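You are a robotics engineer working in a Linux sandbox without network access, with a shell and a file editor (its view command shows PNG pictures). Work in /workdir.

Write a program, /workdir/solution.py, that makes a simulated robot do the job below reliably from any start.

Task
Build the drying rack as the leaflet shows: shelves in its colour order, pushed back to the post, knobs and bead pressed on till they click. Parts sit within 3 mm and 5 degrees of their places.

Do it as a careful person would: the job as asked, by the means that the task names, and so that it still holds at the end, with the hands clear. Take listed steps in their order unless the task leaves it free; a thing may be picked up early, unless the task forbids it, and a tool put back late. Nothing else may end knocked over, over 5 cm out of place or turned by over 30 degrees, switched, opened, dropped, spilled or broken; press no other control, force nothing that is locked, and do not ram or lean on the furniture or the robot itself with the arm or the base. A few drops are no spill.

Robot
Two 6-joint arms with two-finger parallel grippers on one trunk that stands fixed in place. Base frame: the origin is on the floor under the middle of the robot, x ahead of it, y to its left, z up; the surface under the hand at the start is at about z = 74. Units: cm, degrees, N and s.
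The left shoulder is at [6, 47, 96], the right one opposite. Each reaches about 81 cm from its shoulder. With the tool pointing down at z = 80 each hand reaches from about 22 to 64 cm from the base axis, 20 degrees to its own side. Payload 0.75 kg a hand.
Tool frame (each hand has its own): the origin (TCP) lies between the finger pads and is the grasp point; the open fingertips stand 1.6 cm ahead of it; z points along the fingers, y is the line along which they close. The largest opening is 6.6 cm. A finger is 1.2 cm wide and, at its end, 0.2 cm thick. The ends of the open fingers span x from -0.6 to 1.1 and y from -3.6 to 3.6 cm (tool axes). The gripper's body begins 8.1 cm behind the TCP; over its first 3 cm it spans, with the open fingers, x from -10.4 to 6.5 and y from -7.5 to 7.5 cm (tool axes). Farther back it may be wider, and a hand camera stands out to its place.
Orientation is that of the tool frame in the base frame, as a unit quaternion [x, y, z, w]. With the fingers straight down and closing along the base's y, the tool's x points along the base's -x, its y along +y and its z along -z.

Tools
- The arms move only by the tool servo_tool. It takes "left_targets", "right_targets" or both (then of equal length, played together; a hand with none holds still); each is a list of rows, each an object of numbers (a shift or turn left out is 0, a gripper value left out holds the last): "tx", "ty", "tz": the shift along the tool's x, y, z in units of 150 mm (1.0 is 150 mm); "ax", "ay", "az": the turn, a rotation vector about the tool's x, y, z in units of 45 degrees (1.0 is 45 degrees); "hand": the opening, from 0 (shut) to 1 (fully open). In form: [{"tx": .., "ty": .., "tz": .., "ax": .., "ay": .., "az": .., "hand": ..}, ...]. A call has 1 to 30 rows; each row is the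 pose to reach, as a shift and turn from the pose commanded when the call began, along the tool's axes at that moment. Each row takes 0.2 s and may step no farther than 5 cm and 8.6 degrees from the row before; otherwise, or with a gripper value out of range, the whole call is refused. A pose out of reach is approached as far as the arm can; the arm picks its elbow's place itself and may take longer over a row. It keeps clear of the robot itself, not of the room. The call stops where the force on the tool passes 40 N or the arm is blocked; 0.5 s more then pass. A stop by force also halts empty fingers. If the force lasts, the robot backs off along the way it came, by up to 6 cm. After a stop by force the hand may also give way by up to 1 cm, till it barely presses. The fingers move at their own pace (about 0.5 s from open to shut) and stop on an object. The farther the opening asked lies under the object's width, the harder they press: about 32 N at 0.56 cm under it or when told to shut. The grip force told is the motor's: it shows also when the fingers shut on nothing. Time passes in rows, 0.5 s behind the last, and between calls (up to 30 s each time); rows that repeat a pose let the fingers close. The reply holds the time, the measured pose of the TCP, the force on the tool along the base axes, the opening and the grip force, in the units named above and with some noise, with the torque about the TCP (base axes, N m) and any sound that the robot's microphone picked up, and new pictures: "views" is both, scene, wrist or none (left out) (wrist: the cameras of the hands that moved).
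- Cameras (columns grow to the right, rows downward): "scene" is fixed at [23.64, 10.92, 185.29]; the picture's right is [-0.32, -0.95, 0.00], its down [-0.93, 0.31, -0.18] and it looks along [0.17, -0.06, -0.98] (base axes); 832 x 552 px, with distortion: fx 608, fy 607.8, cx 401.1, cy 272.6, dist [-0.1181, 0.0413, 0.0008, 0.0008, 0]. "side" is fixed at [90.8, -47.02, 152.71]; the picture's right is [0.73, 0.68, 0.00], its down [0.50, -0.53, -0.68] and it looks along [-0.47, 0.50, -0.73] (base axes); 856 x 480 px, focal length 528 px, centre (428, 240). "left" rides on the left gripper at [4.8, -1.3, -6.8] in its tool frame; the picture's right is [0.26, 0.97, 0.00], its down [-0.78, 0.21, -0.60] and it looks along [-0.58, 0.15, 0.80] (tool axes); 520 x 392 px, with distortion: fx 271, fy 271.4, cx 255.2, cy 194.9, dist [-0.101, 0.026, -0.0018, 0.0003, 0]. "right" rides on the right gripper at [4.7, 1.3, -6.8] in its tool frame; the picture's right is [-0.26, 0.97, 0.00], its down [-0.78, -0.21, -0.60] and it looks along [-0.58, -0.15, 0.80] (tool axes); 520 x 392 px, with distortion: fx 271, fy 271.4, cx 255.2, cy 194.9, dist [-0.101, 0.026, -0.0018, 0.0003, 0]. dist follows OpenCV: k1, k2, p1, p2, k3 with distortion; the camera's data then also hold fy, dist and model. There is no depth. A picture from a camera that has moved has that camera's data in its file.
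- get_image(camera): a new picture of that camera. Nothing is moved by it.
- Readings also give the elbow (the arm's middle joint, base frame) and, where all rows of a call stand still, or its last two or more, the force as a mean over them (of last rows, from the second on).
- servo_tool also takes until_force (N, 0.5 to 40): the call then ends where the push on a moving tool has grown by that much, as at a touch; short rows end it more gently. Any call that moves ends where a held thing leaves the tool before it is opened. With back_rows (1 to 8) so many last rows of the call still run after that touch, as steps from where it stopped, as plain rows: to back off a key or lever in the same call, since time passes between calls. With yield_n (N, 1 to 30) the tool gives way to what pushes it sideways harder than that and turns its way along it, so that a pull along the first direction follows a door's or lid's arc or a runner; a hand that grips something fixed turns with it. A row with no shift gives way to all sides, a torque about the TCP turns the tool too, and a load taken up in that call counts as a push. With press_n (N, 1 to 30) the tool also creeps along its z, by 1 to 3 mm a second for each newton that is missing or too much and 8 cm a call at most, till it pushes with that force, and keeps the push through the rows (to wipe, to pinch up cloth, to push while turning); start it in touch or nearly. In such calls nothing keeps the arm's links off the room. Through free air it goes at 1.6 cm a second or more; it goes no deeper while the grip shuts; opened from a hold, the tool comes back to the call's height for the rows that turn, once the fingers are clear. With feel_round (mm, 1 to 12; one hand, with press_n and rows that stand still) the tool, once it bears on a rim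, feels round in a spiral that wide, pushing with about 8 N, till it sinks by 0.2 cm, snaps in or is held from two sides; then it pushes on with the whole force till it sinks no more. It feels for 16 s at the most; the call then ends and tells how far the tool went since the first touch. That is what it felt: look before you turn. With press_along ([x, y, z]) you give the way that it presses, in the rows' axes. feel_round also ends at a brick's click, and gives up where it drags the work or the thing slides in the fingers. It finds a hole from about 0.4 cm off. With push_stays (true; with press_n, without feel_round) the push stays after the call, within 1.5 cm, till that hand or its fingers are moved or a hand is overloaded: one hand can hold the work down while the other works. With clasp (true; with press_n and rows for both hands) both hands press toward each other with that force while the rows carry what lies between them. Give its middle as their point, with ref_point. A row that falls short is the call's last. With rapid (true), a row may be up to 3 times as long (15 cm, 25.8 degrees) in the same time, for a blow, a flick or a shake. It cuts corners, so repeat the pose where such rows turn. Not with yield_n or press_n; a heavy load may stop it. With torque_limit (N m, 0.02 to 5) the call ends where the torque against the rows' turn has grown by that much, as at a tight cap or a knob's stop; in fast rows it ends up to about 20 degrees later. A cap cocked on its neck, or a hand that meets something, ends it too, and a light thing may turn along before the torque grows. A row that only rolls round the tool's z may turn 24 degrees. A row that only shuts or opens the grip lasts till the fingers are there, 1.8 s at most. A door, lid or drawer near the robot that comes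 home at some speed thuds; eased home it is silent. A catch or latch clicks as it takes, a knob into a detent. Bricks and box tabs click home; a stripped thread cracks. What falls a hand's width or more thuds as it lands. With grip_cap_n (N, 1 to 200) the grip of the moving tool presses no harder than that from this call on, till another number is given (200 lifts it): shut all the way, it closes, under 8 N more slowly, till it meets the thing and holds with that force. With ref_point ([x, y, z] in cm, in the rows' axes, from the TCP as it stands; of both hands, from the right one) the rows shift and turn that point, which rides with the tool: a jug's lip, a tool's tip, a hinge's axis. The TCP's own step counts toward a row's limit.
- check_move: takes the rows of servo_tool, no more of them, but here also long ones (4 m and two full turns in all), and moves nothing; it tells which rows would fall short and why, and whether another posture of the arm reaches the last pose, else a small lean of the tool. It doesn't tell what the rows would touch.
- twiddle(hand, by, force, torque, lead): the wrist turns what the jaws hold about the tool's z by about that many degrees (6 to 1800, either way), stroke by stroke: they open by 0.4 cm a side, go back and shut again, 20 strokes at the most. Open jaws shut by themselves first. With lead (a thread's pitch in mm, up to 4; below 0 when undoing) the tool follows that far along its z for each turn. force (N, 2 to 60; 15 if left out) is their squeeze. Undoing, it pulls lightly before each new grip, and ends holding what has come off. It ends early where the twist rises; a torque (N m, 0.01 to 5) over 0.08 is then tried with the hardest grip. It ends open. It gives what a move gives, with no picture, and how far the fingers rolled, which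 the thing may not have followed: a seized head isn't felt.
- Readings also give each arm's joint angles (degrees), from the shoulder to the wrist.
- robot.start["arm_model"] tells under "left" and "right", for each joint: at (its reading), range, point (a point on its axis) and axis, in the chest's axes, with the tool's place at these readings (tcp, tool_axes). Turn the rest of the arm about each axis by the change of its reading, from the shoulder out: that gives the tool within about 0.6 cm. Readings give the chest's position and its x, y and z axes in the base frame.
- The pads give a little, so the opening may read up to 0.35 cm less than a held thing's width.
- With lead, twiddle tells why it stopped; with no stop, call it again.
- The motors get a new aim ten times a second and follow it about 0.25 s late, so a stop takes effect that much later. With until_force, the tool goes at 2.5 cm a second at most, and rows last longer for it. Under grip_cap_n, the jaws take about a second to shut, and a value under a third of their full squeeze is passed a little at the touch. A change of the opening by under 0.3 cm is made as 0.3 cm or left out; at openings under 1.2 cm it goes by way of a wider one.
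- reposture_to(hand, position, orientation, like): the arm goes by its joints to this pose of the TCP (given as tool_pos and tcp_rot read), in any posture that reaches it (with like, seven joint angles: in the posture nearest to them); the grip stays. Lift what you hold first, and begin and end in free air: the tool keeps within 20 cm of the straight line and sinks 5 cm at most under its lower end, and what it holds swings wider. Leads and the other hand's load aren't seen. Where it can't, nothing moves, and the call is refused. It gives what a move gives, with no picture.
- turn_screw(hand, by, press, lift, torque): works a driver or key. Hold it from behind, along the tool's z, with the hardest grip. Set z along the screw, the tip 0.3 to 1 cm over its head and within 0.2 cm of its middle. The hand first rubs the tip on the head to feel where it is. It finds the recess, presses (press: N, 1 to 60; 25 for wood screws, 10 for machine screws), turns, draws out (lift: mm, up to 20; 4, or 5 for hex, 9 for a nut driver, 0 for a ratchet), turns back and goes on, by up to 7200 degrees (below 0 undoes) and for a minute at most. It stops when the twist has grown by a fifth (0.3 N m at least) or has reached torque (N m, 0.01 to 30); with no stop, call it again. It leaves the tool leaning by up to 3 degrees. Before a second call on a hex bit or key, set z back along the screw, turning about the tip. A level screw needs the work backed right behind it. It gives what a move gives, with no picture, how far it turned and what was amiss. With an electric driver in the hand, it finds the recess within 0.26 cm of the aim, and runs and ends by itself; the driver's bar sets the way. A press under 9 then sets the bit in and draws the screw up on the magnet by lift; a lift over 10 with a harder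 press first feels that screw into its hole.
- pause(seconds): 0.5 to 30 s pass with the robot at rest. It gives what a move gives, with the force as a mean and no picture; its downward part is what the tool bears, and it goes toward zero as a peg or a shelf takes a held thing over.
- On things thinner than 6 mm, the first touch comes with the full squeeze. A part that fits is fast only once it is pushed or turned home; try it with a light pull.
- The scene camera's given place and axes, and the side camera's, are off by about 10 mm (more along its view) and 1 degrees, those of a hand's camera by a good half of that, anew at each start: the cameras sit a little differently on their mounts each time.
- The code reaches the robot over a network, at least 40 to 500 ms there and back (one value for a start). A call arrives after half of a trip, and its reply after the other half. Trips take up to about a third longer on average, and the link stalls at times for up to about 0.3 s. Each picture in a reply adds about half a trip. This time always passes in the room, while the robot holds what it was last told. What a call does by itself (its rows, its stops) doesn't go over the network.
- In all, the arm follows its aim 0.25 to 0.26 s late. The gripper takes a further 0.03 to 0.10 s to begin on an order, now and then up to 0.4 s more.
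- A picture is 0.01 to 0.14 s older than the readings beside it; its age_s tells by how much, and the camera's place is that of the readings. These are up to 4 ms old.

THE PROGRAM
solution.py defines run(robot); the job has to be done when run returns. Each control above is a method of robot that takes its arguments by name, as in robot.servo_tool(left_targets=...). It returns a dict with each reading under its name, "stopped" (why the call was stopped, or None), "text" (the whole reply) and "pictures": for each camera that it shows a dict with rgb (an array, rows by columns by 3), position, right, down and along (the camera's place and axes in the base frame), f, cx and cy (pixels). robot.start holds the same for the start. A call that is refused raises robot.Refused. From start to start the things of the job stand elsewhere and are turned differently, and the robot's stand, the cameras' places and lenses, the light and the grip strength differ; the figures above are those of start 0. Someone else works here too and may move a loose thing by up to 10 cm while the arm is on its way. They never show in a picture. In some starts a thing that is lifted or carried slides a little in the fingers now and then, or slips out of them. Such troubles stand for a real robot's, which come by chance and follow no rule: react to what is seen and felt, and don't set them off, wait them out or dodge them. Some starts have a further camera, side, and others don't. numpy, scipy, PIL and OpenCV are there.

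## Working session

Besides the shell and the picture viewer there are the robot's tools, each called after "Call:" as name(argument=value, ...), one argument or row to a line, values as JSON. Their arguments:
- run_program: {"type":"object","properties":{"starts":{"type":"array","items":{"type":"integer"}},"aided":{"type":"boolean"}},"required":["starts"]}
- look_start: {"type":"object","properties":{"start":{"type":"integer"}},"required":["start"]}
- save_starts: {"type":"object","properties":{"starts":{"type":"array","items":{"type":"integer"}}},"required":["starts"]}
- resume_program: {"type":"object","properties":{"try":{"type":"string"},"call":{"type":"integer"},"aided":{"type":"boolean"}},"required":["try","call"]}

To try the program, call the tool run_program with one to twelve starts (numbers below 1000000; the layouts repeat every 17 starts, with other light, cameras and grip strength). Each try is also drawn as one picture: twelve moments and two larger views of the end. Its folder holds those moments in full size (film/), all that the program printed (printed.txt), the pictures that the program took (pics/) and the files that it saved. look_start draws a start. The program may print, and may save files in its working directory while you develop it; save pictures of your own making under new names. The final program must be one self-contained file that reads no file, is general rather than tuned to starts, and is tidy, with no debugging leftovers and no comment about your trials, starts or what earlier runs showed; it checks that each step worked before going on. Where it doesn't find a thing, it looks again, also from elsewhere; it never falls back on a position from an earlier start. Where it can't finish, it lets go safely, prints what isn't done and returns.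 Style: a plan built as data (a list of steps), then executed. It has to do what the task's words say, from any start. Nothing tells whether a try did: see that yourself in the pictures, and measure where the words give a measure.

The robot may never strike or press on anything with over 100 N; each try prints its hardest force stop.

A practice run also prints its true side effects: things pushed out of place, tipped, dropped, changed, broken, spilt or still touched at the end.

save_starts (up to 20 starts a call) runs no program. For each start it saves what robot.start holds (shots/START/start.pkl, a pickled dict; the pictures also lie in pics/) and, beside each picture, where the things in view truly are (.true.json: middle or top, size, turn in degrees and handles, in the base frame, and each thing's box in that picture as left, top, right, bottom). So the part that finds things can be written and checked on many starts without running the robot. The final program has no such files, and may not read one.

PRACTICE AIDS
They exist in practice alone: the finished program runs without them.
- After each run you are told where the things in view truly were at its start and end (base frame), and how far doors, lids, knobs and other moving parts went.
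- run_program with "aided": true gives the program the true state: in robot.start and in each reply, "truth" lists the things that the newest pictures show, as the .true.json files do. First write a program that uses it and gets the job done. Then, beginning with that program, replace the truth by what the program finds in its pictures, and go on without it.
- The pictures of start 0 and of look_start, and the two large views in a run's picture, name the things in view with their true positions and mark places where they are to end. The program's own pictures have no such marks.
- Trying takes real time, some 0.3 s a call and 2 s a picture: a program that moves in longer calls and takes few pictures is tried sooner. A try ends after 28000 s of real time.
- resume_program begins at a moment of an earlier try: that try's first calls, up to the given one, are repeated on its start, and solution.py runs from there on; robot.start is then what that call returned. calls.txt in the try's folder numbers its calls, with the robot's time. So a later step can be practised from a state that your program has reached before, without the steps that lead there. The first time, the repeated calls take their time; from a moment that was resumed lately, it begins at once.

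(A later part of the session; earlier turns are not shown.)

Call:
run_program(
  starts=[2,10,22,42],
)

```text
start 2: the program ran to its end; ended at 104 s after 47 calls; force stops 0; side effects: none; picture: runs/031_start2/film.png
truly, at the start (base frame, cm): rack base middle [44.8, 6.2, 75.0], turned 25.0 degrees; side panel middle [54.0, 48.1, 85.4], turned -90.0 degrees; side panel middle [54.0, -34.1, 85.4], turned 90.0 degrees; stop post middle [50.5, 24.5, 82.1], turned -90.0 degrees; yoke middle [56.8, -20.0, 76.0], turned -90.0 degrees; handle rod middle [57.1, 32.9, 76.1], turned 0.0 degrees; slatted shelf middle [37.2, 28.7, 75.5], turned -90.0 degrees; slatted shelf middle [37.2, -29.3, 75.5], turned -90.0 degrees; slatted shelf middle [37.0, 47.7, 75.5], turned -29.0 degrees; slatted shelf middle [37.2, -14.7, 75.5], turned -90.0 degrees; end bead middle [50.1, -10.5, 75.7], turned -180.0 degrees; shelf knob middle [62.2, 39.1, 75.0], turned 90.0 degrees; shelf knob middle [50.0, -18.0, 75.5], turned 90.0 degrees; shelf knob middle [51.4, 39.9, 75.5], turned -62.0 degrees; shelf knob middle [48.9, -23.8, 75.5], turned 118.0 degrees; rack board middle [44.0, 36.0, 75.1], turned -90.0 degrees
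truly, at the end (base frame, cm): rack base middle [44.8, 6.2, 75.0], turned 25.0 degrees; side panel middle [54.0, 48.1, 85.4], turned -90.0 degrees; side panel middle [54.0, -34.1, 85.4], turned 90.0 degrees; stop post middle [50.5, 24.5, 82.1], turned -90.0 degrees; yoke middle [56.8, -20.0, 76.0], turned -90.0 degrees; handle rod middle [57.1, 32.9, 76.1], turned 0.0 degrees; slatted shelf middle [37.2, 28.7, 75.5], turned -90.0 degrees; slatted shelf middle [37.2, -29.3, 75.5], turned -90.0 degrees; slatted shelf middle [37.0, 47.7, 75.5], turned -29.0 degrees; slatted shelf middle [37.2, -14.7, 75.5], turned -90.0 degrees; end bead middle [50.1, -10.5, 75.7], turned -180.0 degrees; shelf knob middle [62.2, 39.1, 75.0], turned 90.0 degrees; shelf knob middle [50.0, -18.0, 75.5], turned 90.0 degrees; shelf knob middle [51.4, 39.9, 75.5], turned -62.0 degrees; shelf knob middle [48.9, -23.8, 75.5], turned 118.0 degrees; rack board middle [44.0, -22.0, 75.1], turned -90.0 degrees

start 10: the program ran to its end; ended at 58 s after 24 calls; force stops 0; side effects: none; picture: runs/031_start10/film.png
truly, at the start (base frame, cm): rack base middle [52.6, -4.9, 75.0], turned 10.0 degrees; side panel middle [54.0, 38.1, 85.4], turned -90.0 degrees; side panel middle [54.0, -44.1, 85.4], turned 90.0 degrees; stop post middle [50.5, 14.5, 82.1], turned -90.0 degrees; yoke middle [56.8, -30.0, 76.0], turned -90.0 degrees; handle rod middle [57.1, 22.9, 76.1], turned 0.0 degrees; slatted shelf middle [40.2, 17.3, 75.5], turned -171.0 degrees; slatted shelf middle [37.2, -39.3, 75.5], turned -90.0 degrees; slatted shelf middle [37.2, 33.3, 75.5], turned -90.0 degrees; slatted shelf middle [37.2, -24.7, 75.5], turned -90.0 degrees; end bead middle [50.1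, -20.5, 75.7], turned -180.0 degrees; shelf knob middle [61.9, 33.8, 74.9], turned 72.0 degrees; shelf knob middle [64.1, -19.3, 74.9], turned 2.0 degrees; shelf knob middle [52.5, 18.4, 75.5], turned 52.0 degrees; shelf knob middle [40.4, -49.7, 74.9], turned 127.0 degrees; rack board middle [44.0, -32.0, 75.1], turned -90.0 degrees
truly, at the end (base frame, cm): rack base middle [52.6, -4.9, 75.0], turned 10.0 degrees; side panel middle [54.0, 38.1, 85.4], turned -90.0 degrees; side panel middle [54.0, -44.1, 85.4], turned 90.0 degrees; stop post middle [50.5, 14.5, 82.1], turned -90.0 degrees; yoke middle [56.8, -30.0, 76.0], turned -90.0 degrees; handle rod middle [57.1, 22.9, 76.1], turned 0.0 degrees; slatted shelf middle [40.2, 17.3, 75.5], turned -171.0 degrees; slatted shelf middle [37.2, -39.3, 75.5], turned -90.0 degrees; slatted shelf middle [37.2, 33.3, 75.5], turned -90.0 degrees; slatted shelf middle [37.2, -24.7, 75.5], turned -90.0 degrees; end bead middle [50.1, -20.5, 75.7], turned -180.0 degrees; shelf knob middle [61.9, 33.8, 74.9], turned 72.0 degrees; shelf knob middle [64.1, -19.3, 74.9], turned 2.0 degrees; shelf knob middle [52.5, 18.4, 75.5], turned 52.0 degrees; shelf knob middle [40.4, -49.7, 74.9], turned 127.0 degrees; rack board middle [44.0, 26.0, 75.1], turned -90.0 degrees

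start 22: the program ran to its end; ended at 87 s after 36 calls; force stops 0; side effects: none; picture: runs/031_start22/film.png
truly, at the start (base frame, cm): rack base middle [46.0, -8.6, 75.0], turned -116.0 degrees; side panel middle [53.6, 32.9, 85.4], turned -88.0 degrees; side panel middle [54.0, -49.1, 85.4], turned 90.0 degrees; stop post middle [50.8, 9.2, 82.1], turned -88.0 degrees; yoke middle [56.8, -35.0, 76.0], turned -90.0 degrees; handle rod middle [57.1, 17.8, 76.1], turned 2.0 degrees; slatted shelf middle [37.4, 13.0, 75.5], turned -88.0 degrees; slatted shelf middle [40.1, -48.3, 75.5], turned -176.0 degrees; slatted shelf middle [37.4, 31.8, 75.5], turned -95.0 degrees; slatted shelf middle [37.2, -29.7, 75.5], turned -90.0 degrees; end bead middle [50.1, -25.5, 75.7], turned -180.0 degrees; shelf knob middle [51.5, 26.4, 75.5], turned 163.0 degrees; shelf knob middle [55.0, -22.8, 75.5], turned -125.0 degrees; shelf knob middle [67.2, 24.2, 74.9], turned -119.0 degrees; shelf knob middle [53.3, -54.0, 74.9], turned 22.0 degrees; yellow t-shirt middle [59.1, 52.0, 77.2], its own corners (two of the hem, then the upper outer ends) [[59.5, 44.1, 74.1], [58.7, 51.3, 74.1], [68.9, 56.9, 74.1], [51.4, 46.5, 74.1]], the middle of its top edge [61.3, 60.4, 74.5], 20% lying open
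truly, at the end (base frame, cm): rack base middle [46.0, -8.6, 75.0], turned -116.0 degrees; side panel middle [53.6, 32.9, 85.4], turned -88.0 degrees; side panel middle [54.0, -49.1, 85.4], turned 90.0 degrees; stop post middle [50.8, 9.2, 82.1], turned -88.0 degrees; yoke middle [56.8, -35.0, 76.0], turned -90.0 degrees; handle rod middle [57.1, 17.8, 76.1], turned 2.0 degrees; slatted shelf middle [37.4, 13.0, 75.5], turned -88.0 degrees; slatted shelf middle [40.1, -48.3, 75.5], turned -176.0 degrees; slatted shelf middle [37.4, 31.8, 75.5], turned -95.0 degrees; slatted shelf middle [37.2, -29.7, 75.5], turned -90.0 degrees; end bead middle [50.1, -25.5, 75.7], turned -180.0 degrees; shelf knob middle [51.5, 26.4, 75.5], turned 163.0 degrees; shelf knob middle [55.0, -22.8, 75.5], turned -125.0 degrees; shelf knob middle [67.2, 24.2, 74.9], turned -119.0 degrees; shelf knob middle [53.3, -54.0, 74.9], turned 22.0 degrees; rack board middle [44.0, -37.0, 75.1], turned -90.0 degrees

start 42: the program ran to its end; ended at 58 s after 24 calls; force stops 0; side effects: none; picture: runs/031_start42/film.png
truly, at the start (base frame, cm): rack base middle [47.0, 5.0, 75.0], turned 7.0 degrees; side panel middle [49.0, 48.1, 85.4], turned -90.0 degrees; side panel middle [49.0, -34.1, 85.4], turned 90.0 degrees; stop post middle [45.5, 24.5, 82.1], turned -90.0 degrees; yoke middle [51.8, -20.0, 76.0], turned -90.0 degrees; handle rod middle [52.1, 32.9, 76.1], turned 0.0 degrees; slatted shelf middle [32.2, 28.7, 75.5], turned -90.0 degrees; slatted shelf middle [32.2, -29.3, 75.5], turned -90.0 degrees; slatted shelf middle [32.2, 43.3, 75.5], turned -90.0 degrees; slatted shelf middle [32.2, -14.7, 75.5], turned -90.0 degrees; end bead middle [45.2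, -10.5, 75.7], turned -180.0 degrees; shelf knob middle [56.3, 37.0, 75.2], turned 108.0 degrees; shelf knob middle [45.0, -18.0, 75.5], turned 90.0 degrees; shelf knob middle [71.3, 35.4, 74.9], turned -176.0 degrees; shelf knob middle [43.5, -21.9, 75.5], turned 147.0 degrees; rack board middle [39.0, -22.0, 75.1], turned -90.0 degrees
truly, at the end (base frame, cm): rack base middle [47.0, 5.0, 75.0], turned 7.0 degrees; side panel middle [49.0, 48.1, 85.4], turned -90.0 degrees; side panel middle [49.0, -34.1, 85.4], turned 90.0 degrees; stop post middle [45.5, 24.5, 82.1], turned -90.0 degrees; yoke middle [51.8, -20.0, 76.0], turned -90.0 degrees; handle rod middle [52.1, 32.9, 76.1], turned 0.0 degrees; slatted shelf middle [32.2, 28.7, 75.5], turned -90.0 degrees; slatted shelf middle [32.2, -29.3, 75.5], turned -90.0 degrees; slatted shelf middle [32.2, 43.3, 75.5], turned -90.0 degrees; slatted shelf middle [32.2, -14.7, 75.5], turned -90.0 degrees; end bead middle [45.2, -10.5, 75.7], turned -180.0 degrees; shelf knob middle [56.3, 37.0, 75.2], turned 108.0 degrees; shelf knob middle [45.0, -18.0, 75.5], turned 90.0 degrees; shelf knob middle [71.3, 35.4, 74.9], turned -176.0 degrees; shelf knob middle [43.5, -21.9, 75.5], turned 147.0 degrees; yellow t-shirt middle [54.0, 67.0, 77.2], its own corners (two of the hem, then the upper outer ends) [[54.5, 59.1, 74.1], [53.7, 66.3, 74.1], [63.9, 71.9, 74.1], [46.4, 61.6, 74.1]], the middle of its top edge [56.3, 75.4, 74.5], 20% lying open
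```

```bash
cd /workdir && for s in 2 10 22 42; do echo "== $s"; cut -c1-170 runs/031_start$s/log.txt; done
```

```text
== 2
   0    0.0 STEP survey
   3    6.3   spot scene left board [0.41] [44.94 35.15 74.88] err [ 0.94 -0.85  0.88] 1
   3    6.3   see scene left board sup 0.84 n 320 far 114 sur 1 [ 0.03 -0.06 -0.38  0.33  0.61 -0.16]
   3    6.3   spot scene right board [0.41] [ 44.16 -21.68  73.88] err [ 0.16  0.32 -0.12] 2
   3    6.3   see scene right board sup 0.83 n 319 far 115 sur 1 [-0.09 -0.06 -0.24 -0.22 -0.15 -0.14]
   3    6.3   spot scene leaflet [0.83] [73.82  0.46 74.15] 
   3    6.3   see scene leaflet sup 0.98 n 171 far 115 sur 0 [ 0.   -0.03 -0.11  0.15 -0.22  0.06]
   3    6.3   spot scene base [0.61, 0.5] [45.39  6.29 75.57] err [ 0.59  0.09 -0.43] 4
   3    6.3   see scene base sup 0.83 n 255 far 111 sur 5 [-0.01  0.02  0.15  0.48 -0.04  0.1 ]
   3    6.3   spot scene blue shelf [0.67, 0.53, 0.17] [39.48 28.88 74.52] err [ 0.    0.18 -0.09] 2
   3    6.3   see scene blue shelf sup 0.88 n 495 far 112 sur 0 [-0.03  0.01  0.17  0.23 -0.53  0.12]
   3    6.3   spot scene green shelf [0.6, 0.47, 0.14] [ 39.57 -29.46  74.31] err [ 0.09 -0.16 -0.3 ] 1
   3    6.3   see scene green shelf sup 0.83 n 485 far 118 sur 0 [ 0.1   0.01  0.28  0.15  0.25 -0.06]
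   3    6.3   spot scene yellow shelf [0.62, 0.52] [38.03 49.98 74.56] err [-0.08  0.28 -0.05] 1
   3    6.3   see scene yellow shelf sup 0.90 n 554 far 117 sur 0 [-0.   -0.   -0.01  0.01 -0.34  0.06]
   3    6.3   spot scene red shelf [0.65, 0.51, 0.22] [ 39.51 -14.75  74.43] err [ 0.03 -0.05 -0.18] 1
   3    6.3   see scene red shelf sup 0.88 n 489 far 113 sur 0 [ 0.04  0.01  0.16  0.26  0.35 -0.12]
   3    6.3   see scene left panel sup 0.62 n 361 far 110 sur 1 [ 0.02 -0.1   0.07 -0.29 -0.1  -0.1 ]
   3    6.3   see scene post sup 0.77 n 41 far 107 sur 2 [-0.07 -0.22  0.03  0.36 -1.16  0.14]
   3    6.3   see scene rod sup 0.71 n 70 far 116 sur 8 [-0.01  0.02  0.14 -0.01 -0.01 -0.  ]
   3    6.3   see scene right panel sup 0.56 n 376 far 113 sur 1 [ 0.09 -0.01 -0.01 -0.17 -0.38 -0.05]
   3    6.3   see scene yoke sup 0.80 n 148 far 117 sur 6 [ 0.07 -0.04  0.02  0.35  0.14 -0.04]
   3    6.3   spot scene blue knob [0.67, 0.44, 0.28] [62.2 39.2 74.9] err [-0.   0.1 -0.1] 87
   3    6.3   spot scene green knob [0.76, -0.06, -0.11] [ 50.2 -18.   75.5] err [0.2 0.  0. ] 0
   3    6.3   spot scene yellow knob [0.1, -0.07] [51.4 39.8 75.5] err [-0.  -0.1  0. ] 0
   3    6.3   spot scene red knob [0.38, 0.29, -0.05] [ 35.  -10.   75.5] err [-13.9  13.8   0. ] 0
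   5   17.6   see left base sup 0.80 n 411 far 24 sur 1 [-0.37 -0.55 -0.38  0.48  0.12 -2.45]
   5   17.6   see left left board sup 0.67 n 127 far 32 sur 11 [ 0.05  0.01 -0.09  0.37  0.18  0.26]
   8   23.9   see right base sup 0.69 n 450 far 23 sur 7 [ 0.16 -1.95 -0.95  0.54 -2.34  4.83]
   8   23.9   see right right board sup 0.97 n 31 far 19 sur 1 [ 0.06 -0.03 -0.2   0.14 -0.01  0.1 ]
   9   27.6 STEP leaflet
  10   27.6   see scene leaflet sup 0.98 n 171 far 115 sur 0 [-0.01  0.03 -0.11 -0.02 -0.05 -0.01]
  10   27.6   note order ('blue', 'green', 'yellow', 'red') 1.46
  10   27.6 STEP bead
  12   31.6   see right right board sup 0.83 n 332 far 20 sur 7 [-0.45 -0.34 -0.28 -0.88  0.07 -1.44]
  12   31.6   note fits [0.55, 0.73, 0.76, 0.71, 0.76, 0.77, 0.85]
  12   31.6   hole bead 0.81 slant 0.29
  12   31.6   see right bead sup 0.87 n 64 far 15 sur 1 [ 0.    0.16 -0.18  1.04 -0.15 -0.56]
  14   37.1   see right right board sup 0.95 n 127 far 19 sur 4 [ 0.25  0.22  0.09 -0.33  0.56  0.37]
  14   37.1   note fits [0.77, 0.89, 0.87, 0.59, 0.7, 0.42, 0.65]
  14   37.1   hole bead 1.01 slant 0.67
  14   37.1   see right bead sup 0.88 n 64 far 16 sur 3 [ 0.03  0.12 -0.09  1.24  0.71 -1.42]
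  14   37.1 RESULT bead err [ 0.57 -0.02  0.06] axis [ 0.01 -1.    0.03] true [ 0. -1.  0.]
  14   37.1 STEP blue knob
  16   41.8   see left left board sup 0.70 n 264 far 16 sur 15 [-0.06 -0.34 -0.49 -1.77 -0.86  0.53]
  16   41.8   note fits [0.43, 0.78, 0.78, 0.88, 0.86, 0.85, 0.79]
  16   41.8   hole blue knob 0.95 slant 0.04
  16   41.8   see left blue knob sup 0.87 n 57 far 15 sur 0 [ 0.02 -0.03  0.09 -0.19 -0.07  0.1 ]
  18   44.9   see left left board sup 0.83 n 294 far 22 sur 8 [ 0.   -0.25  0.16  0.48  0.22 -0.25]
  18   44.9   note fits [0.57, 0.82, 0.83, 0.98, 0.98, 0.98, 0.98]
  18   44.9   hole blue knob 1.00 slant -0.05
  18   44.9   see left blue knob sup 0.98 n 45 far 19 sur 0 [-0.02 -0.07  0.2  -0.17 -0.08 -0.16]
  20   47.1   see left left board sup 0.90 n 292 far 22 sur 1 [ 0.06  0.15 -0.07 -0.52 -0.39 -0.36]
  20   47.1   note fits [0.47, 0.84, 0.86, 0.98, 0.98, 0.98, 0.77]
  20   47.1   hole blue knob 1.00 slant -0.07
  20   47.1   see left blue knob sup 0.98 n 43 far 20 sur 0 [-0.02 -0.05  0.16 -0.27 -0.26 -0.26]
  20   47.1 RESULT blue knob err [-0.25  0.63  0.  ] axis [-1.   -0.01  0.  ] true [ 0.   -1.    0.05]
  20   47.1 STEP green knob
  22   51.2   see right right board sup 0.97 n 148 far 24 sur 2 [ 0.04  0.08  0.02 -0.59 -0.07 -0.14]
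  22   51.2   note fits [0.94, 0.81, 0.8, 0.65, 0.66, 0.54, 0.66]
  22   51.2   hole green knob 1.05 slant 0.92
  22   51.2   see right green knob sup 0.90 n 50 far 20 sur 4 [ 0.   -0.22  0.14 -0.17 -0.74  0.23]
  22   51.2 RESULT green knob err [ 0.35  0.26 -0.11] axis [-0.02  0.02  1.  ] true [0. 0. 1.]
  22   51.2 STEP yellow knob
  25   58.8   spot scene yellow knob [0.08] [51.2 40.2 75.5] err [-0.2  0.3  0. ] 0
  26   58.8   spot side yellow knob [0.14, -0.05, -0.12] [49.8 41.4 75.5] err [-1.6  1.5  0. ] 0
  28   62.7   spot left yellow knob [0.04, 0.04, 0.04] [48.8 15.8 74.9] err [ -2.6 -24.1  -0.6] 0
  30   65.6   spot left yellow knob [0.09, 0.08, 0.05] [50.6 26.2 75.5] err [ -0.8 -13.7   0. ] 0
  32   70.5   spot right yellow knob [0.06, 0.06, 0.06] [ 57.8 -33.   75.5] err [  6.4 -72.9   0. ] 0
  34   76.1   spot right yellow knob [0.03, -0.07, -0.16] [51.4 40.2 75.5] err [-0.   0.3  0. ] 0
  37   84.5   spot right yellow knob [0.1, 0.04, -0.41] [ 76.2 -25.   74.9] err [ 24.8 -64.9  -0.6] 0
  39   87.5   spot left yellow knob [0.31, 0.14, -0.1] [50.8 40.4 75.5] err [-0.6  0.5  0. ] 0
  41   90.0   see left left board sup 0.94 n 212 far 27 sur 3 [-0.16 -0.02 -0.29 -0.52 -0.31 -0.25]
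  41   90.0   note fits [0.96, 0.68, 0.7, 0.67, 0.66, 0.59, 0.61]
  41   90.0   hole yellow knob 1.01 slant 0.99
  41   90.0   see left yellow knob sup 0.90 n 41 far 25 sur 4 [ 0.09 -0.09  0.26  0.32 -1.76  2.46]
  41   90.0 RESULT yellow knob err [-0.24  0.59 -0.13] axis [0.   0.02 1.  ] true [0. 0. 1.]
  41   90.0 STEP red knob
  43   95.1   see right right board sup 0.70 n 350 far 19 sur 10 [-0.27 -0.15  0.13  0.33 -0.45 -0.44]
  43   95.1   note fits [0.39, 0.63, 0.52, 0.18, 0.58, 0.58, 0.62]
  43   95.1   hole red knob 0.35 slant 0.01
  43   95.1   see right red knob sup 0.55 n 46 far 16 sur 5 [0.29 0.63 0.4  0.23 0.56 0.55]
  45   98.0   see right right board sup 0.74 n 405 far 18 sur 4 [-0.06 -0.06  0.07  0.04 -0.07 -0.16]
  45   98.0   note fits [0.39, 0.8, 0.58, 0.19, 0.59, 0.62, 0.64]
  45   98.0   hole red knob 0.96 slant -0.02
  45   98.0   see right red knob sup 0.78 n 56 far 15 sur 4 [-0.    0.16 -0.22 -4.55 -0.15 -0.43]
  47  103.8   see right right board sup 0.97 n 168 far 18 sur 3 [-0.04  0.12  0.   -0.31 -0.14 -0.07]
  47  103.8   note fits [0.44, 0.47, 0.47, 0.41, 0.57, 0.35, 0.46]
  47  103.8   hole red knob 0.45 slant 0.04
  47  103.8   see right red knob sup 0.48 n 57 far 16 sur 2 [ 0.18 -0.23 -0.02  0.05 -4.5   3.42]
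  47  103.8 RESULT red knob err [-12.97  12.34   0.17] axis [-1.    0.02  0.01] true [0. 0. 1.]
== 10
   0    0.0 STEP survey
   3    6.2   spot scene left board [0.41] [44.48 26.92 73.82] err [ 0.48  0.92 -0.18] 1
   3    6.2   see scene left board sup 0.79 n 337 far 111 sur 0 [ 0.    0.    0.02  0.28 -0.3   0.04]
   3    6.2   spot scene right board [0.48] [ 43.44 -31.54  73.75] err [-0.56  0.46 -0.25] 1
   3    6.2   see scene right board sup 0.83 n 323 far 116 sur 1 [-0.01  0.03  0.14  0.24  0.13  0.01]
   3    6.2   spot scene leaflet [0.82] [68.51  0.42 73.86] 
   3    6.2   see scene leaflet sup 0.97 n 207 far 110 sur 0 [ 0.    0.02  0.11 -0.15 -0.11  0.03]
   3    6.2   spot scene base [0.49, 0.39] [52.06 -4.52 75.45] err [-0.54  0.38 -0.55] 2
   3    6.2   see scene base sup 0.74 n 256 far 112 sur 3 [ 0.02  0.1   0.25 -0.08  0.24 -0.09]
   3    6.2   spot scene blue shelf [0.65, 0.5, 0.15] [40.06 15.81 74.52] err [-0.5   0.76 -0.09] 2
   3    6.2   see scene blue shelf sup 0.89 n 532 far 110 sur 0 [-0.02  0.01  0.13  0.51 -0.43  0.06]
   3    6.2   spot scene green shelf [0.55, 0.41, 0.09] [ 38.75 -38.85  74.35] err [-0.73  0.45 -0.26] 0
   3    6.2   see scene green shelf sup 0.80 n 490 far 119 sur 0 [ 0.11 -0.02  0.3   0.4   0.12 -0.15]
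   3    6.2   spot scene yellow shelf [0.67, 0.52, 0.19] [39.02 34.1  74.51] err [-0.46  0.8  -0.1 ] 1
   3    6.2   see scene yellow shelf sup 0.89 n 517 far 113 sur 0 [-0.06  0.03  0.2   0.05 -0.47  0.11]
   3    6.2   spot scene red shelf [0.62, 0.48, 0.21] [ 38.78 -24.16  74.46] err [-0.7   0.54 -0.15] 1
   3    6.2   see scene red shelf sup 0.84 n 498 far 114 sur 0 [ 0.06 -0.01  0.27  0.34  0.33 -0.14]
   3    6.2   see scene left panel sup 0.60 n 383 far 107 sur 1 [ 0.1  -0.14  0.09 -0.19  0.28 -0.27]
   3    6.2   see scene post sup 0.81 n 41 far 104 sur 1 [-0.07 -0.18  0.02  0.24 -0.99  0.13]
   3    6.2   see scene rod sup 0.71 n 74 far 114 sur 4 [-0.04 -0.03  0.16 -0.01  0.04  0.23]
   3    6.2   see scene right panel sup 0.58 n 392 far 114 sur 0 [ 0.   -0.04  0.03 -0.27 -0.23 -0.03]
   3    6.2   see scene yoke sup 0.75 n 150 far 117 sur 8 [ 0.04 -0.05  0.04  0.4  -0.01 -0.05]
   3    6.2   spot scene blue knob [0.26] [61.4 34.2 74.9] err [-0.5  0.4  0. ] 0
   3    6.2   spot scene green knob [0.59, -0.09, -0.15] [ 63.4 -18.8  74.9] err [-0.7  0.5  0. ] 180
   3    6.2   spot scene yellow knob [0.8, -0.15] [52.2 18.8 75.5] err [-0.3  0.4  0. ] 0
   3    6.2   spot scene red knob [0.2, -0.12] [ 39.6 -48.8  74.9] err [-0.8  0.9  0. ] 0
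   5   17.5   see left base sup 0.78 n 414 far 24 sur 9 [ 3.38 -1.49  0.54  2.47  5.97 -4.74]
   5   17.5   see left left board sup 0.60 n 60 far 30 sur 15 [ 0.27  0.2   0.22 -0.05 -0.23  0.78]
   8   24.8   see right base sup 0.81 n 440 far 24 sur 4 [ 2.58  0.36  0.23 -1.23  0.13  3.61]
   8   24.8   see right right board sup 0.56 n 161 far 26 sur 3 [ 0.13 -0.17 -0.26 -0.09  0.46 -0.6 ]
   9   29.1 STEP leaflet
  10   29.1   see scene leaflet sup 0.97 n 207 far 110 sur 0 [-0.    0.01 -0.04 -0.   -0.04 -0.01]
  10   29.1   note order ('blue', 'green', 'yellow', 'red') 1.37
  10   29.1 STEP bead
  12   33.4   see right right board sup 0.94 n 139 far 18 sur 2 [ 0.06 -0.22  0.13  0.97 -0.1   0.09]
  12   33.4   note fits [0.4, 0.86, 0.87, 0.86, 0.86, 0.88, 0.85]
  12   33.4   hole bead 0.96 slant 0.09
  12   33.4   see right bead sup 0.78 n 61 far 16 sur 3 [-0.03 -0.09  0.32  0.69  0.9   0.36]
  14   37.4   see right right board sup 0.79 n 83 far 19 sur 1 [-0.15  0.1   0.11  0.06  0.44  0.04]
  14   37.4   note fits [0.73, 0.85, 0.85, 0.36, 0.42, 0.22, 0.8]
  14   37.4   hole bead 1.00 slant -0.08
  14   37.4   see right bead sup 0.90 n 59 far 16 sur 0 [ 0.01  0.01  0.15 -0.18  0.28 -1.11]
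  16   42.8   see right right board sup 0.92 n 143 far 21 sur 0 [-0.    0.01 -0.01 -0.05  0.02  0.13]
  16   42.8   note fits [0.74, 0.85, 0.87, 0.66, 0.65, 0.68, 0.63]
  16   42.8   hole bead 1.01 slant 0.50
  16   42.8   see right bead sup 0.86 n 64 far 16 sur 1 [-0.02  0.06 -0.1  -0.18 -0.42 -0.09]
  16   42.8 RESULT bead err [0.59 0.52 0.04] axis [ 0.03 -1.   -0.01] true [ 0. -1.  0.]
  16   42.8 STEP blue knob
  18   47.6   see left left board sup 0.71 n 296 far 27 sur 5 [ 1.12 -0.46 -0.85  0.3   1.29  1.3 ]
  18   47.6   note fits [0.96, 0.64, 0.65, 0.6, 0.56, 0.7, 0.69]
  18   47.6   hole blue knob 1.01 slant 1.00
  18   47.6   see left blue knob sup 0.93 n 41 far 24 sur 2 [-0.06 -0.1   0.35 -0.35  0.88  0.04]
  18   47.6 RESULT blue knob err [ 0.84  0.24 -0.13] axis [-0.   -0.01  1.  ] true [0. 0. 1.]
  18   47.6 STEP green knob
  20   50.3   see right right board sup 0.93 n 139 far 20 sur 3 [-0.05 -0.03 -0.01 -0.08 -0.2   0.  ]
  20   50.3   note fits [0.89, 0.73, 0.7, 0.42, 0.58, 0.62, 0.63]
  20   50.3   hole green knob 0.09 slant 0.92
  20   50.3   see right green knob sup 0.91 n 63 far 16 sur 0 [ 0.04 -0.06  0.08  0.23 -0.31 -0.2 ]
  20   50.3 RESULT green knob err [ 0.71  0.27 -0.04] axis [ 0.01  0.   -1.  ] true [ 0. -0. -1.]
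  20   50.3 STEP yellow knob
  22   54.0   see left left board sup 0.75 n 154 far 19 sur 1 [-0.01 -0.04 -0.08  0.14 -0.04  0.09]
  22   54.0   note fits [0.97, 0.7, 0.58, 0.61, 0.72, 0.78, 0.54]
  22   54.0   hole yellow knob 1.02 slant 0.98
  22   54.0   see left yellow knob sup 0.95 n 61 far 16 sur 1 [-0.05 -0.05  0.13 -0.13 -0.38 -0.57]
  22   54.0 RESULT yellow knob err [ 0.75  0.26 -0.06] axis [-0.01 -0.01  1.  ] true [0. 0. 1.]
  22   54.0 STEP red knob
  24   58.1   see right right board sup 0.91 n 227 far 26 sur 3 [-0.12 -0.3  -0.09  0.32 -0.31 -0.01]
  24   58.1   note fits [0.89, 0.61, 0.61, 0.6, 0.61, 0.59, 0.6]
  24   58.1   hole red knob 1.04 slant 1.00
  24   58.1   see right red knob sup 0.86 n 41 far 26 sur 7 [-0.22 -0.12  0.41 -0.03 -2.74 -0.98]
  24   58.1 RESULT red knob err [ 0.83  0.07 -0.12] axis [-0.   -0.01  1.  ] true [0. 0. 1.]
== 22
   0    0.0 STEP survey
   3    7.9   spot scene left board [0.38] [45.43 20.61 72.6 ] err [ 1.4   0.15 -1.4 ] 2
   3    7.9   see scene left board sup 0.81 n 284 far 130 sur 2 [-0.12  0.03  0.83 -0.41  0.88 -0.21]
   3    7.9   spot scene right board [0.31] [ 45.   -33.87  73.07] err [ 1.    3.13 -0.93] 2
   3    7.9   see scene right board sup 0.75 n 269 far 121 sur 1 [ 0.05  0.17  0.63  0.17 -0.27  0.08]
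   3    7.9   spot scene leaflet [0.82] [ 71.39 -10.58  73.9 ] 
   3    7.9   see scene leaflet sup 0.97 n 230 far 122 sur 1 [-0.    0.04  0.06  0.59  0.09  0.02]
   3    7.9   spot scene base [0.47, 0.39] [46.91 -6.46 75.14] err [ 0.91  2.14 -0.86] 3
   3    7.9   see scene base sup 0.69 n 240 far 123 sur 6 [0.01 0.2  0.26 0.32 0.02 0.09]
   3    7.9   spot scene blue shelf [0.6, 0.47, 0.15] [40.17 15.06 74.39] err [ 0.49  1.98 -0.22] 2
   3    7.9   see scene blue shelf sup 0.83 n 447 far 129 sur 1 [-0.08 -0.02  0.43  0.47 -0.38  0.13]
   3    7.9   spot scene green shelf [0.61, 0.5] [ 40.47 -48.9   73.99] err [ 0.21  1.67 -0.62] 0
   3    7.9   see scene green shelf sup 0.88 n 503 far 123 sur 1 [ 0.14  0.13  0.5   0.36  0.51 -0.19]
   3    7.9   spot scene yellow shelf [0.57, 0.43, 0.21] [40.28 33.71 74.42] err [ 0.6   2.11 -0.19] 1
   3    7.9   see scene yellow shelf sup 0.78 n 429 far 136 sur 0 [-0.07 -0.03  0.25  0.23 -0.26  0.02]
   3    7.9   spot scene red shelf [0.7, 0.57, 0.25] [ 39.75 -27.93  74.29] err [ 0.27  1.77 -0.32] 0
   3    7.9   see scene red shelf sup 0.91 n 568 far 121 sur 0 [ 0.02  0.04  0.24  0.19  0.01 -0.02]
   3    7.9   see scene left panel sup 0.60 n 342 far 131 sur 1 [ 0.04 -0.07  0.02  0.25 -0.45  0.29]
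   3    7.9   see scene post sup 0.81 n 41 far 123 sur 1 [ 0.05 -0.2   0.09  1.35 -1.04  0.24]
   3    7.9   see scene rod sup 0.73 n 62 far 133 sur 5 [ 0.03  0.1   0.15 -0.19  0.24  0.09]
   3    7.9   see scene right panel sup 0.56 n 295 far 114 sur 1 [-0.05 -0.    0.12  0.58 -0.55  0.4 ]
   3    7.9   see scene yoke sup 0.84 n 149 far 123 sur 1 [ 0.04  0.02  0.14  0.17 -0.01 -0.2 ]
   3    7.9   spot scene blue knob [0.43, 0.27, 0.25] [35.6  9.8 75.5] err [-15.9 -16.6   0. ] 0
   3    7.9   spot scene green knob [0.82, -0.02, -0.1] [ 55.2 -21.4  75.5] err [0.2 1.4 0. ] 0
   3    7.9   spot scene yellow knob [0.42, -0.08, -0.1] [67.8 25.8 74.9] err [0.6 1.6 0. ] 0
   3    7.9   spot scene red knob [0.05, -0.01, -0.09] [ 53.2 -52.6  74.9] 
   5   20.5   see left base sup 0.76 n 362 far 31 sur 7 [ 1.75  0.12  0.8  -0.74  5.81 -2.47]
   5   20.5   see left left board sup 0.59 n 142 far 31 sur 1 [ 0.08  0.04 -0.1  -0.33  0.43  0.01]
   8   28.0   see right base sup 0.66 n 407 far 30 sur 3 [-0.66 -0.66 -0.62  0.17 -2.03  1.17]
   8   28.0   see right right board sup 0.74 n 87 far 35 sur 13 [-0.21  0.04 -0.34  0.34 -0.01 -0.28]
   9   30.9 STEP leaflet
  10   30.9   see scene leaflet sup 0.97 n 230 far 122 sur 0 [-0.03  0.02 -0.12  0.05 -0.03 -0.02]
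  10   30.9   note order ('blue', 'green', 'yellow', 'red') 0.58
  10   30.9 STEP bead
  12   35.7   see right right board sup 0.92 n 124 far 18 sur 2 [ 0.08 -0.18  0.17  0.22  0.25  0.31]
  12   35.7   note fits [0.41, 0.83, 0.84, 0.8, 0.86, 0.85, 0.75]
  12   35.7   hole bead 0.88 slant 0.09
  12   35.7   see right bead sup 0.82 n 60 far 16 sur 2 [-0.06 -0.07  0.31  0.06  0.42 -0.24]
  14   40.5   see right right board sup 0.69 n 134 far 18 sur 2 [ 0.04  0.12 -0.   -0.3   0.45 -0.15]
  14   40.5   note fits [0.76, 0.78, 0.75, 0.38, 0.88, 0.82, 0.81]
  14   40.5   hole bead 0.96 slant -0.08
  14   40.5   see right bead sup 0.83 n 60 far 15 sur 5 [  0.01   0.14   0.07 -10.08   1.13   3.19]
  16   43.8   see right right board sup 0.71 n 150 far 18 sur 2 [ 0.02 -0.01 -0.01  0.17  0.28  0.25]
  16   43.8   note fits [0.5, 0.85, 0.78, 0.57, 0.88, 0.87, 0.89]
  16   43.8   hole bead 0.97 slant -0.07
  16   43.8   see right bead sup 0.84 n 55 far 17 sur 1 [-0.01  0.03  0.14 -3.21  1.08  1.49]
  16   43.8 RESULT bead err [0.13 0.35 0.07] axis [-0.97  0.02 -0.22] true [ 0. -1.  0.]
  16   43.8 STEP blue knob
  18   48.9   see left left board sup 0.93 n 167 far 18 sur 0 [ 0.12 -0.   -0.01 -0.05  0.19  0.03]
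  18   48.9   note fits [0.22, 0.71, 0.01, 0.65, 0.65, 0.49, 0.8]
  18   48.9   hole blue knob 1.06 slant 0.08
  18   48.9   see left blue knob sup 0.81 n 37 far 16 sur 11 [ 0.13 -0.85  1.12 -0.64  0.68 -0.24]
  20   52.1   see left left board sup 0.93 n 161 far 18 sur 0 [-0.02 -0.01  0.    0.18  0.12 -0.08]
  20   52.1   note fits [0.18, 0.58, 0.79, 0.44, 0.64, 0.48, 0.58]
  20   52.1   hole blue knob 1.00 slant 0.03
  20   52.1   see left blue knob sup 0.71 n 44 far 16 sur 7 [-0.31 -0.31  0.79  0.13  0.23  1.78]
  22   55.2   see left left board sup 0.96 n 166 far 19 sur 2 [-0.08 -0.06 -0.11 -0.54  0.15  0.08]
  22   55.2   note fits [0.41, 0.82, 0.87, 0.62, 0.15, 0.63, 0.63]
  22   55.2   hole blue knob 1.04 slant 0.02
  22   55.2   see left blue knob sup 0.76 n 54 far 16 sur 5 [-0.11 -0.05  0.52  0.47  0.92  0.92]
  22   55.2 RESULT blue knob err [-14.64 -16.56  -0.03] axis [ 0.01 -1.    0.04] true [0. 0. 1.]
  22   55.2 STEP green knob
  24   59.3   see right right board sup 0.71 n 118 far 18 sur 6 [-0.07 -0.1  -0.03 -0.02 -0.35  0.46]
  24   59.3   note fits [0.94, 0.61, 0.51, 0.64, 0.45, 0.49, 0.55]
  24   59.3   hole green knob 1.01 slant 0.98
  24   59.3   see right green knob sup 0.92 n 59 far 17 sur 3 [ 0.11 -0.15  0.39 -1.79 -1.1   0.3 ]
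  24   59.3 RESULT green knob err [ 0.44 -0.11 -0.14] axis [0.02 0.02 1.  ] true [0. 0. 1.]
  24   59.3 STEP yellow knob
  26   64.2   see left left board sup 0.79 n 215 far 23 sur 15 [ 0.01  1.65  0.53 -3.7   4.9   2.33]
  26   64.2   note fits [0.96, 0.58, 0.59, 0.51, 0.57, 0.66, 0.66]
  26   64.2   hole yellow knob 1.02 slant 0.98
  26   64.2   see left yellow knob sup 0.95 n 47 far 20 sur 2 [ 0.06 -0.1   0.3   0.39  0.31 -0.93]
  26   64.2 RESULT yellow knob err [ 1.35  0.9  -0.09] axis [0.   0.02 1.  ] true [0. 0. 1.]
  26   64.2 STEP red knob
  29   74.0   spot scene red knob [0.05, -0.02, -0.1] [ 52.8 -54.2  74.9] 
  30   74.0   spot side red knob [0.32, 0.24] [ 43.2 -23.6  75.5] 
  32   79.5   see right right board sup 0.53 n 399 far 18 sur 5 [ 0.12  0.    0.16 -0.23  0.18 -0.28]
  32   79.5   note fits [0.44, 0.63, 0.66, 0.2, 0.56, 0.17, 0.51]
  32   79.5   hole red knob 1.01 slant 0.02
  32   79.5   see right red knob sup 0.46 n 53 far 16 sur 3 [ 0.01  0.01  0.1  -6.02  0.76  0.99]
  34   83.7   see right right board sup 0.95 n 169 far 21 sur 1 [-0.03 -0.05  0.    0.04 -0.37 -0.14]
  34   83.7   note fits [0.48, 0.52, 0.25, 0.44, 0.42, 0.52, 0.53]
  34   83.7   hole red knob 0.83 slant 0.12
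  34   83.7   see right red knob sup 0.69 n 46 far 16 sur 14 [ 1.05  0.38  0.87  0.93 -5.24 -0.86]
  36   87.0   see right right board sup 0.95 n 145 far 21 sur 0 [ 0.02 -0.01  0.01  0.12 -0.13 -0.04]
  36   87.0   note fits [0.37, 0.65, 0.17, 0.32, 0.51, 0.43, 0.24]
  36   87.0   hole red knob 0.92 slant 0.06
  36   87.0   see right red knob sup 0.66 n 45 far 16 sur 24 [ 0.37  1.16  1.39 -1.98  2.98 -3.03]
  36   87.0 RESULT red knob err [0. 0. 0.] axis [ 0.02 -1.   -0.03] true [ 0.02 -1.   -0.03]
== 42
   0    0.0 STEP survey
   3    6.8   spot scene left board [0.27] [39.58 35.64 74.37] err [ 0.58 -0.36  0.37] 3
   3    6.8   see scene left board sup 0.74 n 201 far 117 sur 3 [-0.01  0.02 -0.18 -0.9   0.86 -0.39]
   3    6.8   spot scene right board [0.37, 0.02] [ 37.44 -21.93  74.32] err [-1.56  0.07  0.32] 3
   3    6.8   see scene right board sup 0.81 n 228 far 104 sur 3 [-0.02  0.03 -0.14 -0.46  0.1  -0.04]
   3    6.8   spot scene leaflet [0.81] [61.94  1.77 73.83] 
   3    6.8   see scene leaflet sup 0.96 n 212 far 94 sur 0 [ 0.    0.03  0.11  0.2  -0.32  0.09]
   3    6.8   spot scene base [0.53, 0.41] [44.83  5.65 75.49] err [-2.17  0.65 -0.51] 3
   3    6.8   see scene base sup 0.79 n 185 far 106 sur 4 [-0.02  0.07  0.12  0.28  0.04  0.  ]
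   3    6.8   spot scene blue shelf [0.37, 0.27] [32.   29.12 74.39] err [-2.48  0.42 -0.22] 1
   3    6.8   see scene blue shelf sup 0.73 n 372 far 116 sur 0 [ 0.03 -0.06  0.26  0.35 -0.23 -0.12]
   3    6.8   spot scene green shelf [0.66, 0.54, 0.25] [ 32.81 -29.27  74.46] err [-1.67  0.03 -0.15] 1
   3    6.8   see scene green shelf sup 0.92 n 443 far 105 sur 0 [-0.02  0.03  0.11 -0.13 -0.38  0.03]
   3    6.8   spot scene yellow shelf [0.31, 0.23] [31.9  43.46 74.89] err [-2.58  0.16  0.28] 1
   3    6.8   see scene yellow shelf sup 0.71 n 358 far 122 sur 0 [ 0.03 -0.07  0.2   0.26 -0.17 -0.19]
   3    6.8   spot scene red shelf [0.67, 0.53, 0.25] [ 32.64 -14.6   74.66] err [-1.84  0.1   0.05] 1
   3    6.8   see scene red shelf sup 0.90 n 485 far 105 sur 0 [ 0.   -0.01 -0.04  0.21 -0.21 -0.01]
   3    6.8   see scene left panel sup 0.57 n 296 far 115 sur 1 [-0.01  0.03  0.03  0.25 -0.38 -0.29]
   3    6.8   see scene post sup 0.78 n 41 far 106 sur 1 [ 0.02 -0.16  0.12  1.73  0.23 -0.11]
   3    6.8   see scene rod sup 0.72 n 55 far 115 sur 2 [-0.13  0.04  0.14 -0.22 -0.14  0.06]
   3    6.8   see scene right panel sup 0.46 n 251 far 93 sur 1 [-0.05  0.04  0.01  0.8  -0.15 -0.03]
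   3    6.8   see scene yoke sup 0.92 n 129 far 102 sur 0 [-0.06  0.06 -0.03  0.01 -0.04  0.03]
   3    6.8   spot scene blue knob [0.78, 0.35, 0.17] [54.  37.2 74.9] err [-2.4  0.2 -0.3] 0
   3    6.8   spot scene green knob [0.7, -0.15, -0.31] [ 43.6 -17.8  75.5] err [-1.4  0.2  0. ] 0
   3    6.8   spot scene yellow knob [0.4, 0.37, 0.19] [43.4 63.  74.9] err [-27.9  27.6   0. ] 0
   3    6.8   spot scene red knob [0.26, -0.05, -0.11] [ 42.2 -21.6  75.5] err [-1.3  0.3  0. ] 0
   5   18.3   see left base sup 0.77 n 435 far 25 sur 2 [ 0.78  0.54  1.35 -0.63 -1.37  0.78]
   5   18.3   see left left board sup 0.91 n 68 far 31 sur 2 [ 0.03  0.04 -0.08  0.27  0.2   0.14]
   8   26.3   see right base sup 0.64 n 326 far 31 sur 2 [ 0.03  0.74  0.59 -1.81 -0.76 -0.88]
   8   26.3   see right right board sup 0.70 n 219 far 24 sur 6 [-0.01  0.12 -0.04 -0.16 -0.81  0.22]
   9   30.7 STEP leaflet
  10   30.7   see scene leaflet sup 0.96 n 212 far 94 sur 0 [-0.07 -0.03 -0.2   0.03  0.   -0.03]
  10   30.7   note order ('blue', 'green', 'yellow', 'red') 0.62
  10   30.7 STEP bead
  12   35.1   see right right board sup 0.92 n 164 far 18 sur 1 [ 0.1  -0.02 -0.16  0.34  0.4  -0.29]
  12   35.1   note fits [0.47, 0.92, 0.93, 0.85, 0.83, 0.9, 0.92]
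  12   35.1   hole bead 1.06 slant 0.03
  12   35.1   see right bead sup 0.91 n 60 far 15 sur 0 [ 0.01  0.    0.01  0.52 -0.26 -0.33]
  14   38.0   see right right board sup 0.84 n 132 far 20 sur 2 [-0.04 -0.04 -0.03 -0.12  0.33  0.14]
  14   38.0   note fits [0.5, 0.86, 0.86, 0.77, 0.78, 0.65, 0.86]
  14   38.0   hole bead 1.01 slant 0.07
  14   38.0   see right bead sup 0.84 n 61 far 15 sur 1 [-0.15  0.11 -0.08  0.84 -0.82 -0.8 ]
  16   40.5   see right right board sup 0.85 n 153 far 20 sur 1 [ 0.01 -0.02  0.02 -0.16  0.15  0.11]
  16   40.5   note fits [0.52, 0.89, 0.89, 0.81, 0.77, 0.87, 0.9]
  16   40.5   hole bead 1.02 slant 0.08
  16   40.5   see right bead sup 0.88 n 59 far 16 sur 2 [-0.11  0.1  -0.14  0.83 -0.81 -0.9 ]
  16   40.5 RESULT bead err [0.31 0.37 0.09] axis [ 0.02 -1.   -0.03] true [ 0. -1.  0.]
  16   40.5 STEP blue knob
  18   45.4   see left left board sup 0.81 n 322 far 16 sur 4 [ 0.29  0.33 -0.61 -1.68 -0.45 -0.08]
  18   45.4   note fits [0.89, 0.65, 0.65, 0.76, 0.72, 0.81, 0.68]
  18   45.4   hole blue knob 0.74 slant 0.90
  18   45.4   see left blue knob sup 0.58 n 75 far 14 sur 3 [-0.   -0.02 -0.21  8.87 -4.46  1.44]
  18   45.4 RESULT blue knob err [-0.13  0.6   1.52] axis [-0.2   0.57 -0.8 ] true [0. 0. 1.]
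  18   45.4 STEP green knob
  20   48.7   see right right board sup 0.94 n 110 far 25 sur 2 [-0.02  0.    0.06 -0.16 -0.17  0.21]
  20   48.7   note fits [0.93, 0.74, 0.6, 0.76, 0.59, 0.67, 0.74]
  20   48.7   hole green knob 1.02 slant 0.93
  20   48.7   see right green knob sup 0.90 n 61 far 17 sur 3 [-0.   -0.14  0.11  0.33  0.46  0.54]
  20   48.7 RESULT green knob err [ 0.27  0.3  -0.08] axis [-0.02 -0.01  1.  ] true [0. 0. 1.]
  20   48.7 STEP yellow knob
  22   55.0   see left left board sup 0.86 n 207 far 33 sur 4 [ 0.2   0.4   0.12 -0.21 -0.57  0.24]
  22   55.0   note fits [0.48, 0.55, 0.55, 0.5, 0.53, 0.43, 0.53]
  22   55.0   hole yellow knob 1.04 slant -0.56
  22   55.0   see left yellow knob sup 0.49 n 47 far 20 sur 5 [ 0.07  0.46 -0.32  1.14 -0.77  0.16]
  22   55.0 RESULT yellow knob err [-22.53  23.85   0.36] axis [-0.37  0.93  0.02] true [0. 0. 1.]
  22   55.0 STEP red knob
  24   57.8   see right right board sup 0.96 n 122 far 27 sur 3 [-0.05 -0.04 -0.02  0.16 -0.12  0.04]
  24   57.8   note fits [0.96, 0.81, 0.71, 0.66, 0.71, 0.77, 0.82]
  24   57.8   hole red knob 1.02 slant 0.92
  24   57.8   see right red knob sup 0.97 n 49 far 21 sur 1 [ 0.   -0.12  0.04  0.07 -0.13  0.07]
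  24   57.8 RESULT red knob err [ 0.39  0.2  -0.06] axis [-0.01 -0.01  1.  ] true [0. 0. 1.]
```

```bash
cd /workdir && ls runs/031_start2 runs/031_start2/pics runs/031_start2/ov | head -80; cat dev/mont.py
```

```text
runs/031_start2:
calls.pkl
calls.txt
ck_000_survey.pkl
ck_009_leaflet.pkl
ck_010_bead.pkl
ck_014_blue_knob.pkl
ck_020_green_knob.pkl
ck_022_yellow_knob.pkl
ck_041_red_knob.pkl
film
film.png
log.txt
ov
pics
printed.txt
solution.py

runs/031_start2/ov:
003_scene.jpg
005_left.jpg
008_right.jpg
010_scene.jpg
012_right.jpg
014_right.jpg
016_left.jpg
018_left.jpg
020_left.jpg
022_right.jpg
041_left.jpg
043_right.jpg
045_right.jpg
047_right.jpg
hole_012_080.png
hole_014_100.png
hole_016_095.png
hole_018_100.png
hole_020_099.png
hole_022_104.png
hole_041_101.png
hole_043_035.png
hole_045_095.png
hole_047_044.png

runs/031_start2/pics:
000_left.json
000_left.png
000_right.json
000_right.png
000_scene.json
000_scene.png
000_side.json
000_side.png
004_scene.json
004_scene.png
007_left.json
007_left.png
011_right.json
011_right.png
013_scene.json
013_scene.png
015_right.json
015_right.png
018_right.json
018_right.png
020_left.json
020_left.png
023_left.json
023_left.png
025_left.json
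025_left.png
028_right.json
028_right.png
032_scene.json
032_scene.png
033_side.json
033_side.png
035_left.json
035_left.png
038_left.json
import cv2,sys,numpy as np
def mont(files,out,cols=2,sc=1.0):
    ims=[]
    for f in files:
        im=cv2.imread(f) if isinstance(f,str) else f
        if sc!=1: im=cv2.resize(im,None,fx=sc,fy=sc,interpolation=cv2.INTER_CUBIC if sc>1 else cv2.INTER_AREA)
        if isinstance(f,str): cv2.putText(im,f.split('/')[-1][:-4],(3,14),0,0.5,(0,255,255),1)
        ims.append(im)
    H=max(i.shape[0] for i in ims);W=max(i.shape[1] for i in ims)
    ims=[cv2.copyMakeBorder(i,0,H-i.shape[0],0,W-i.shape[1],0) for i in ims]
    while len(ims)%cols: ims.append(np.zeros_like(ims[0]))
    cv2.imwrite(out,np.vstack([np.hstack(ims[i:i+cols]) for i in range(0,len(ims),cols)]))
if __name__=='__main__':
    mont(sys.argv[4:],sys.argv[1],int(sys.argv[2]),float(sys.argv[3]))
```

```bash
cd /workdir && python dev/mont.py v/m.jpg 2 1.0 runs/031_start{2,10,22,42}/pics/004_scene.png; python dev/mont.py v/m2.jpg 4 0.4 runs/031_start2/ov/0{12,14,16,18,20,22,41,43}_*.jpg runs/031_start22/ov/0{12,14,16,18}_*.jpg runs/031_start42/ov/0{14,16,18,22}_*.jpg
```

```text
(no output)
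```

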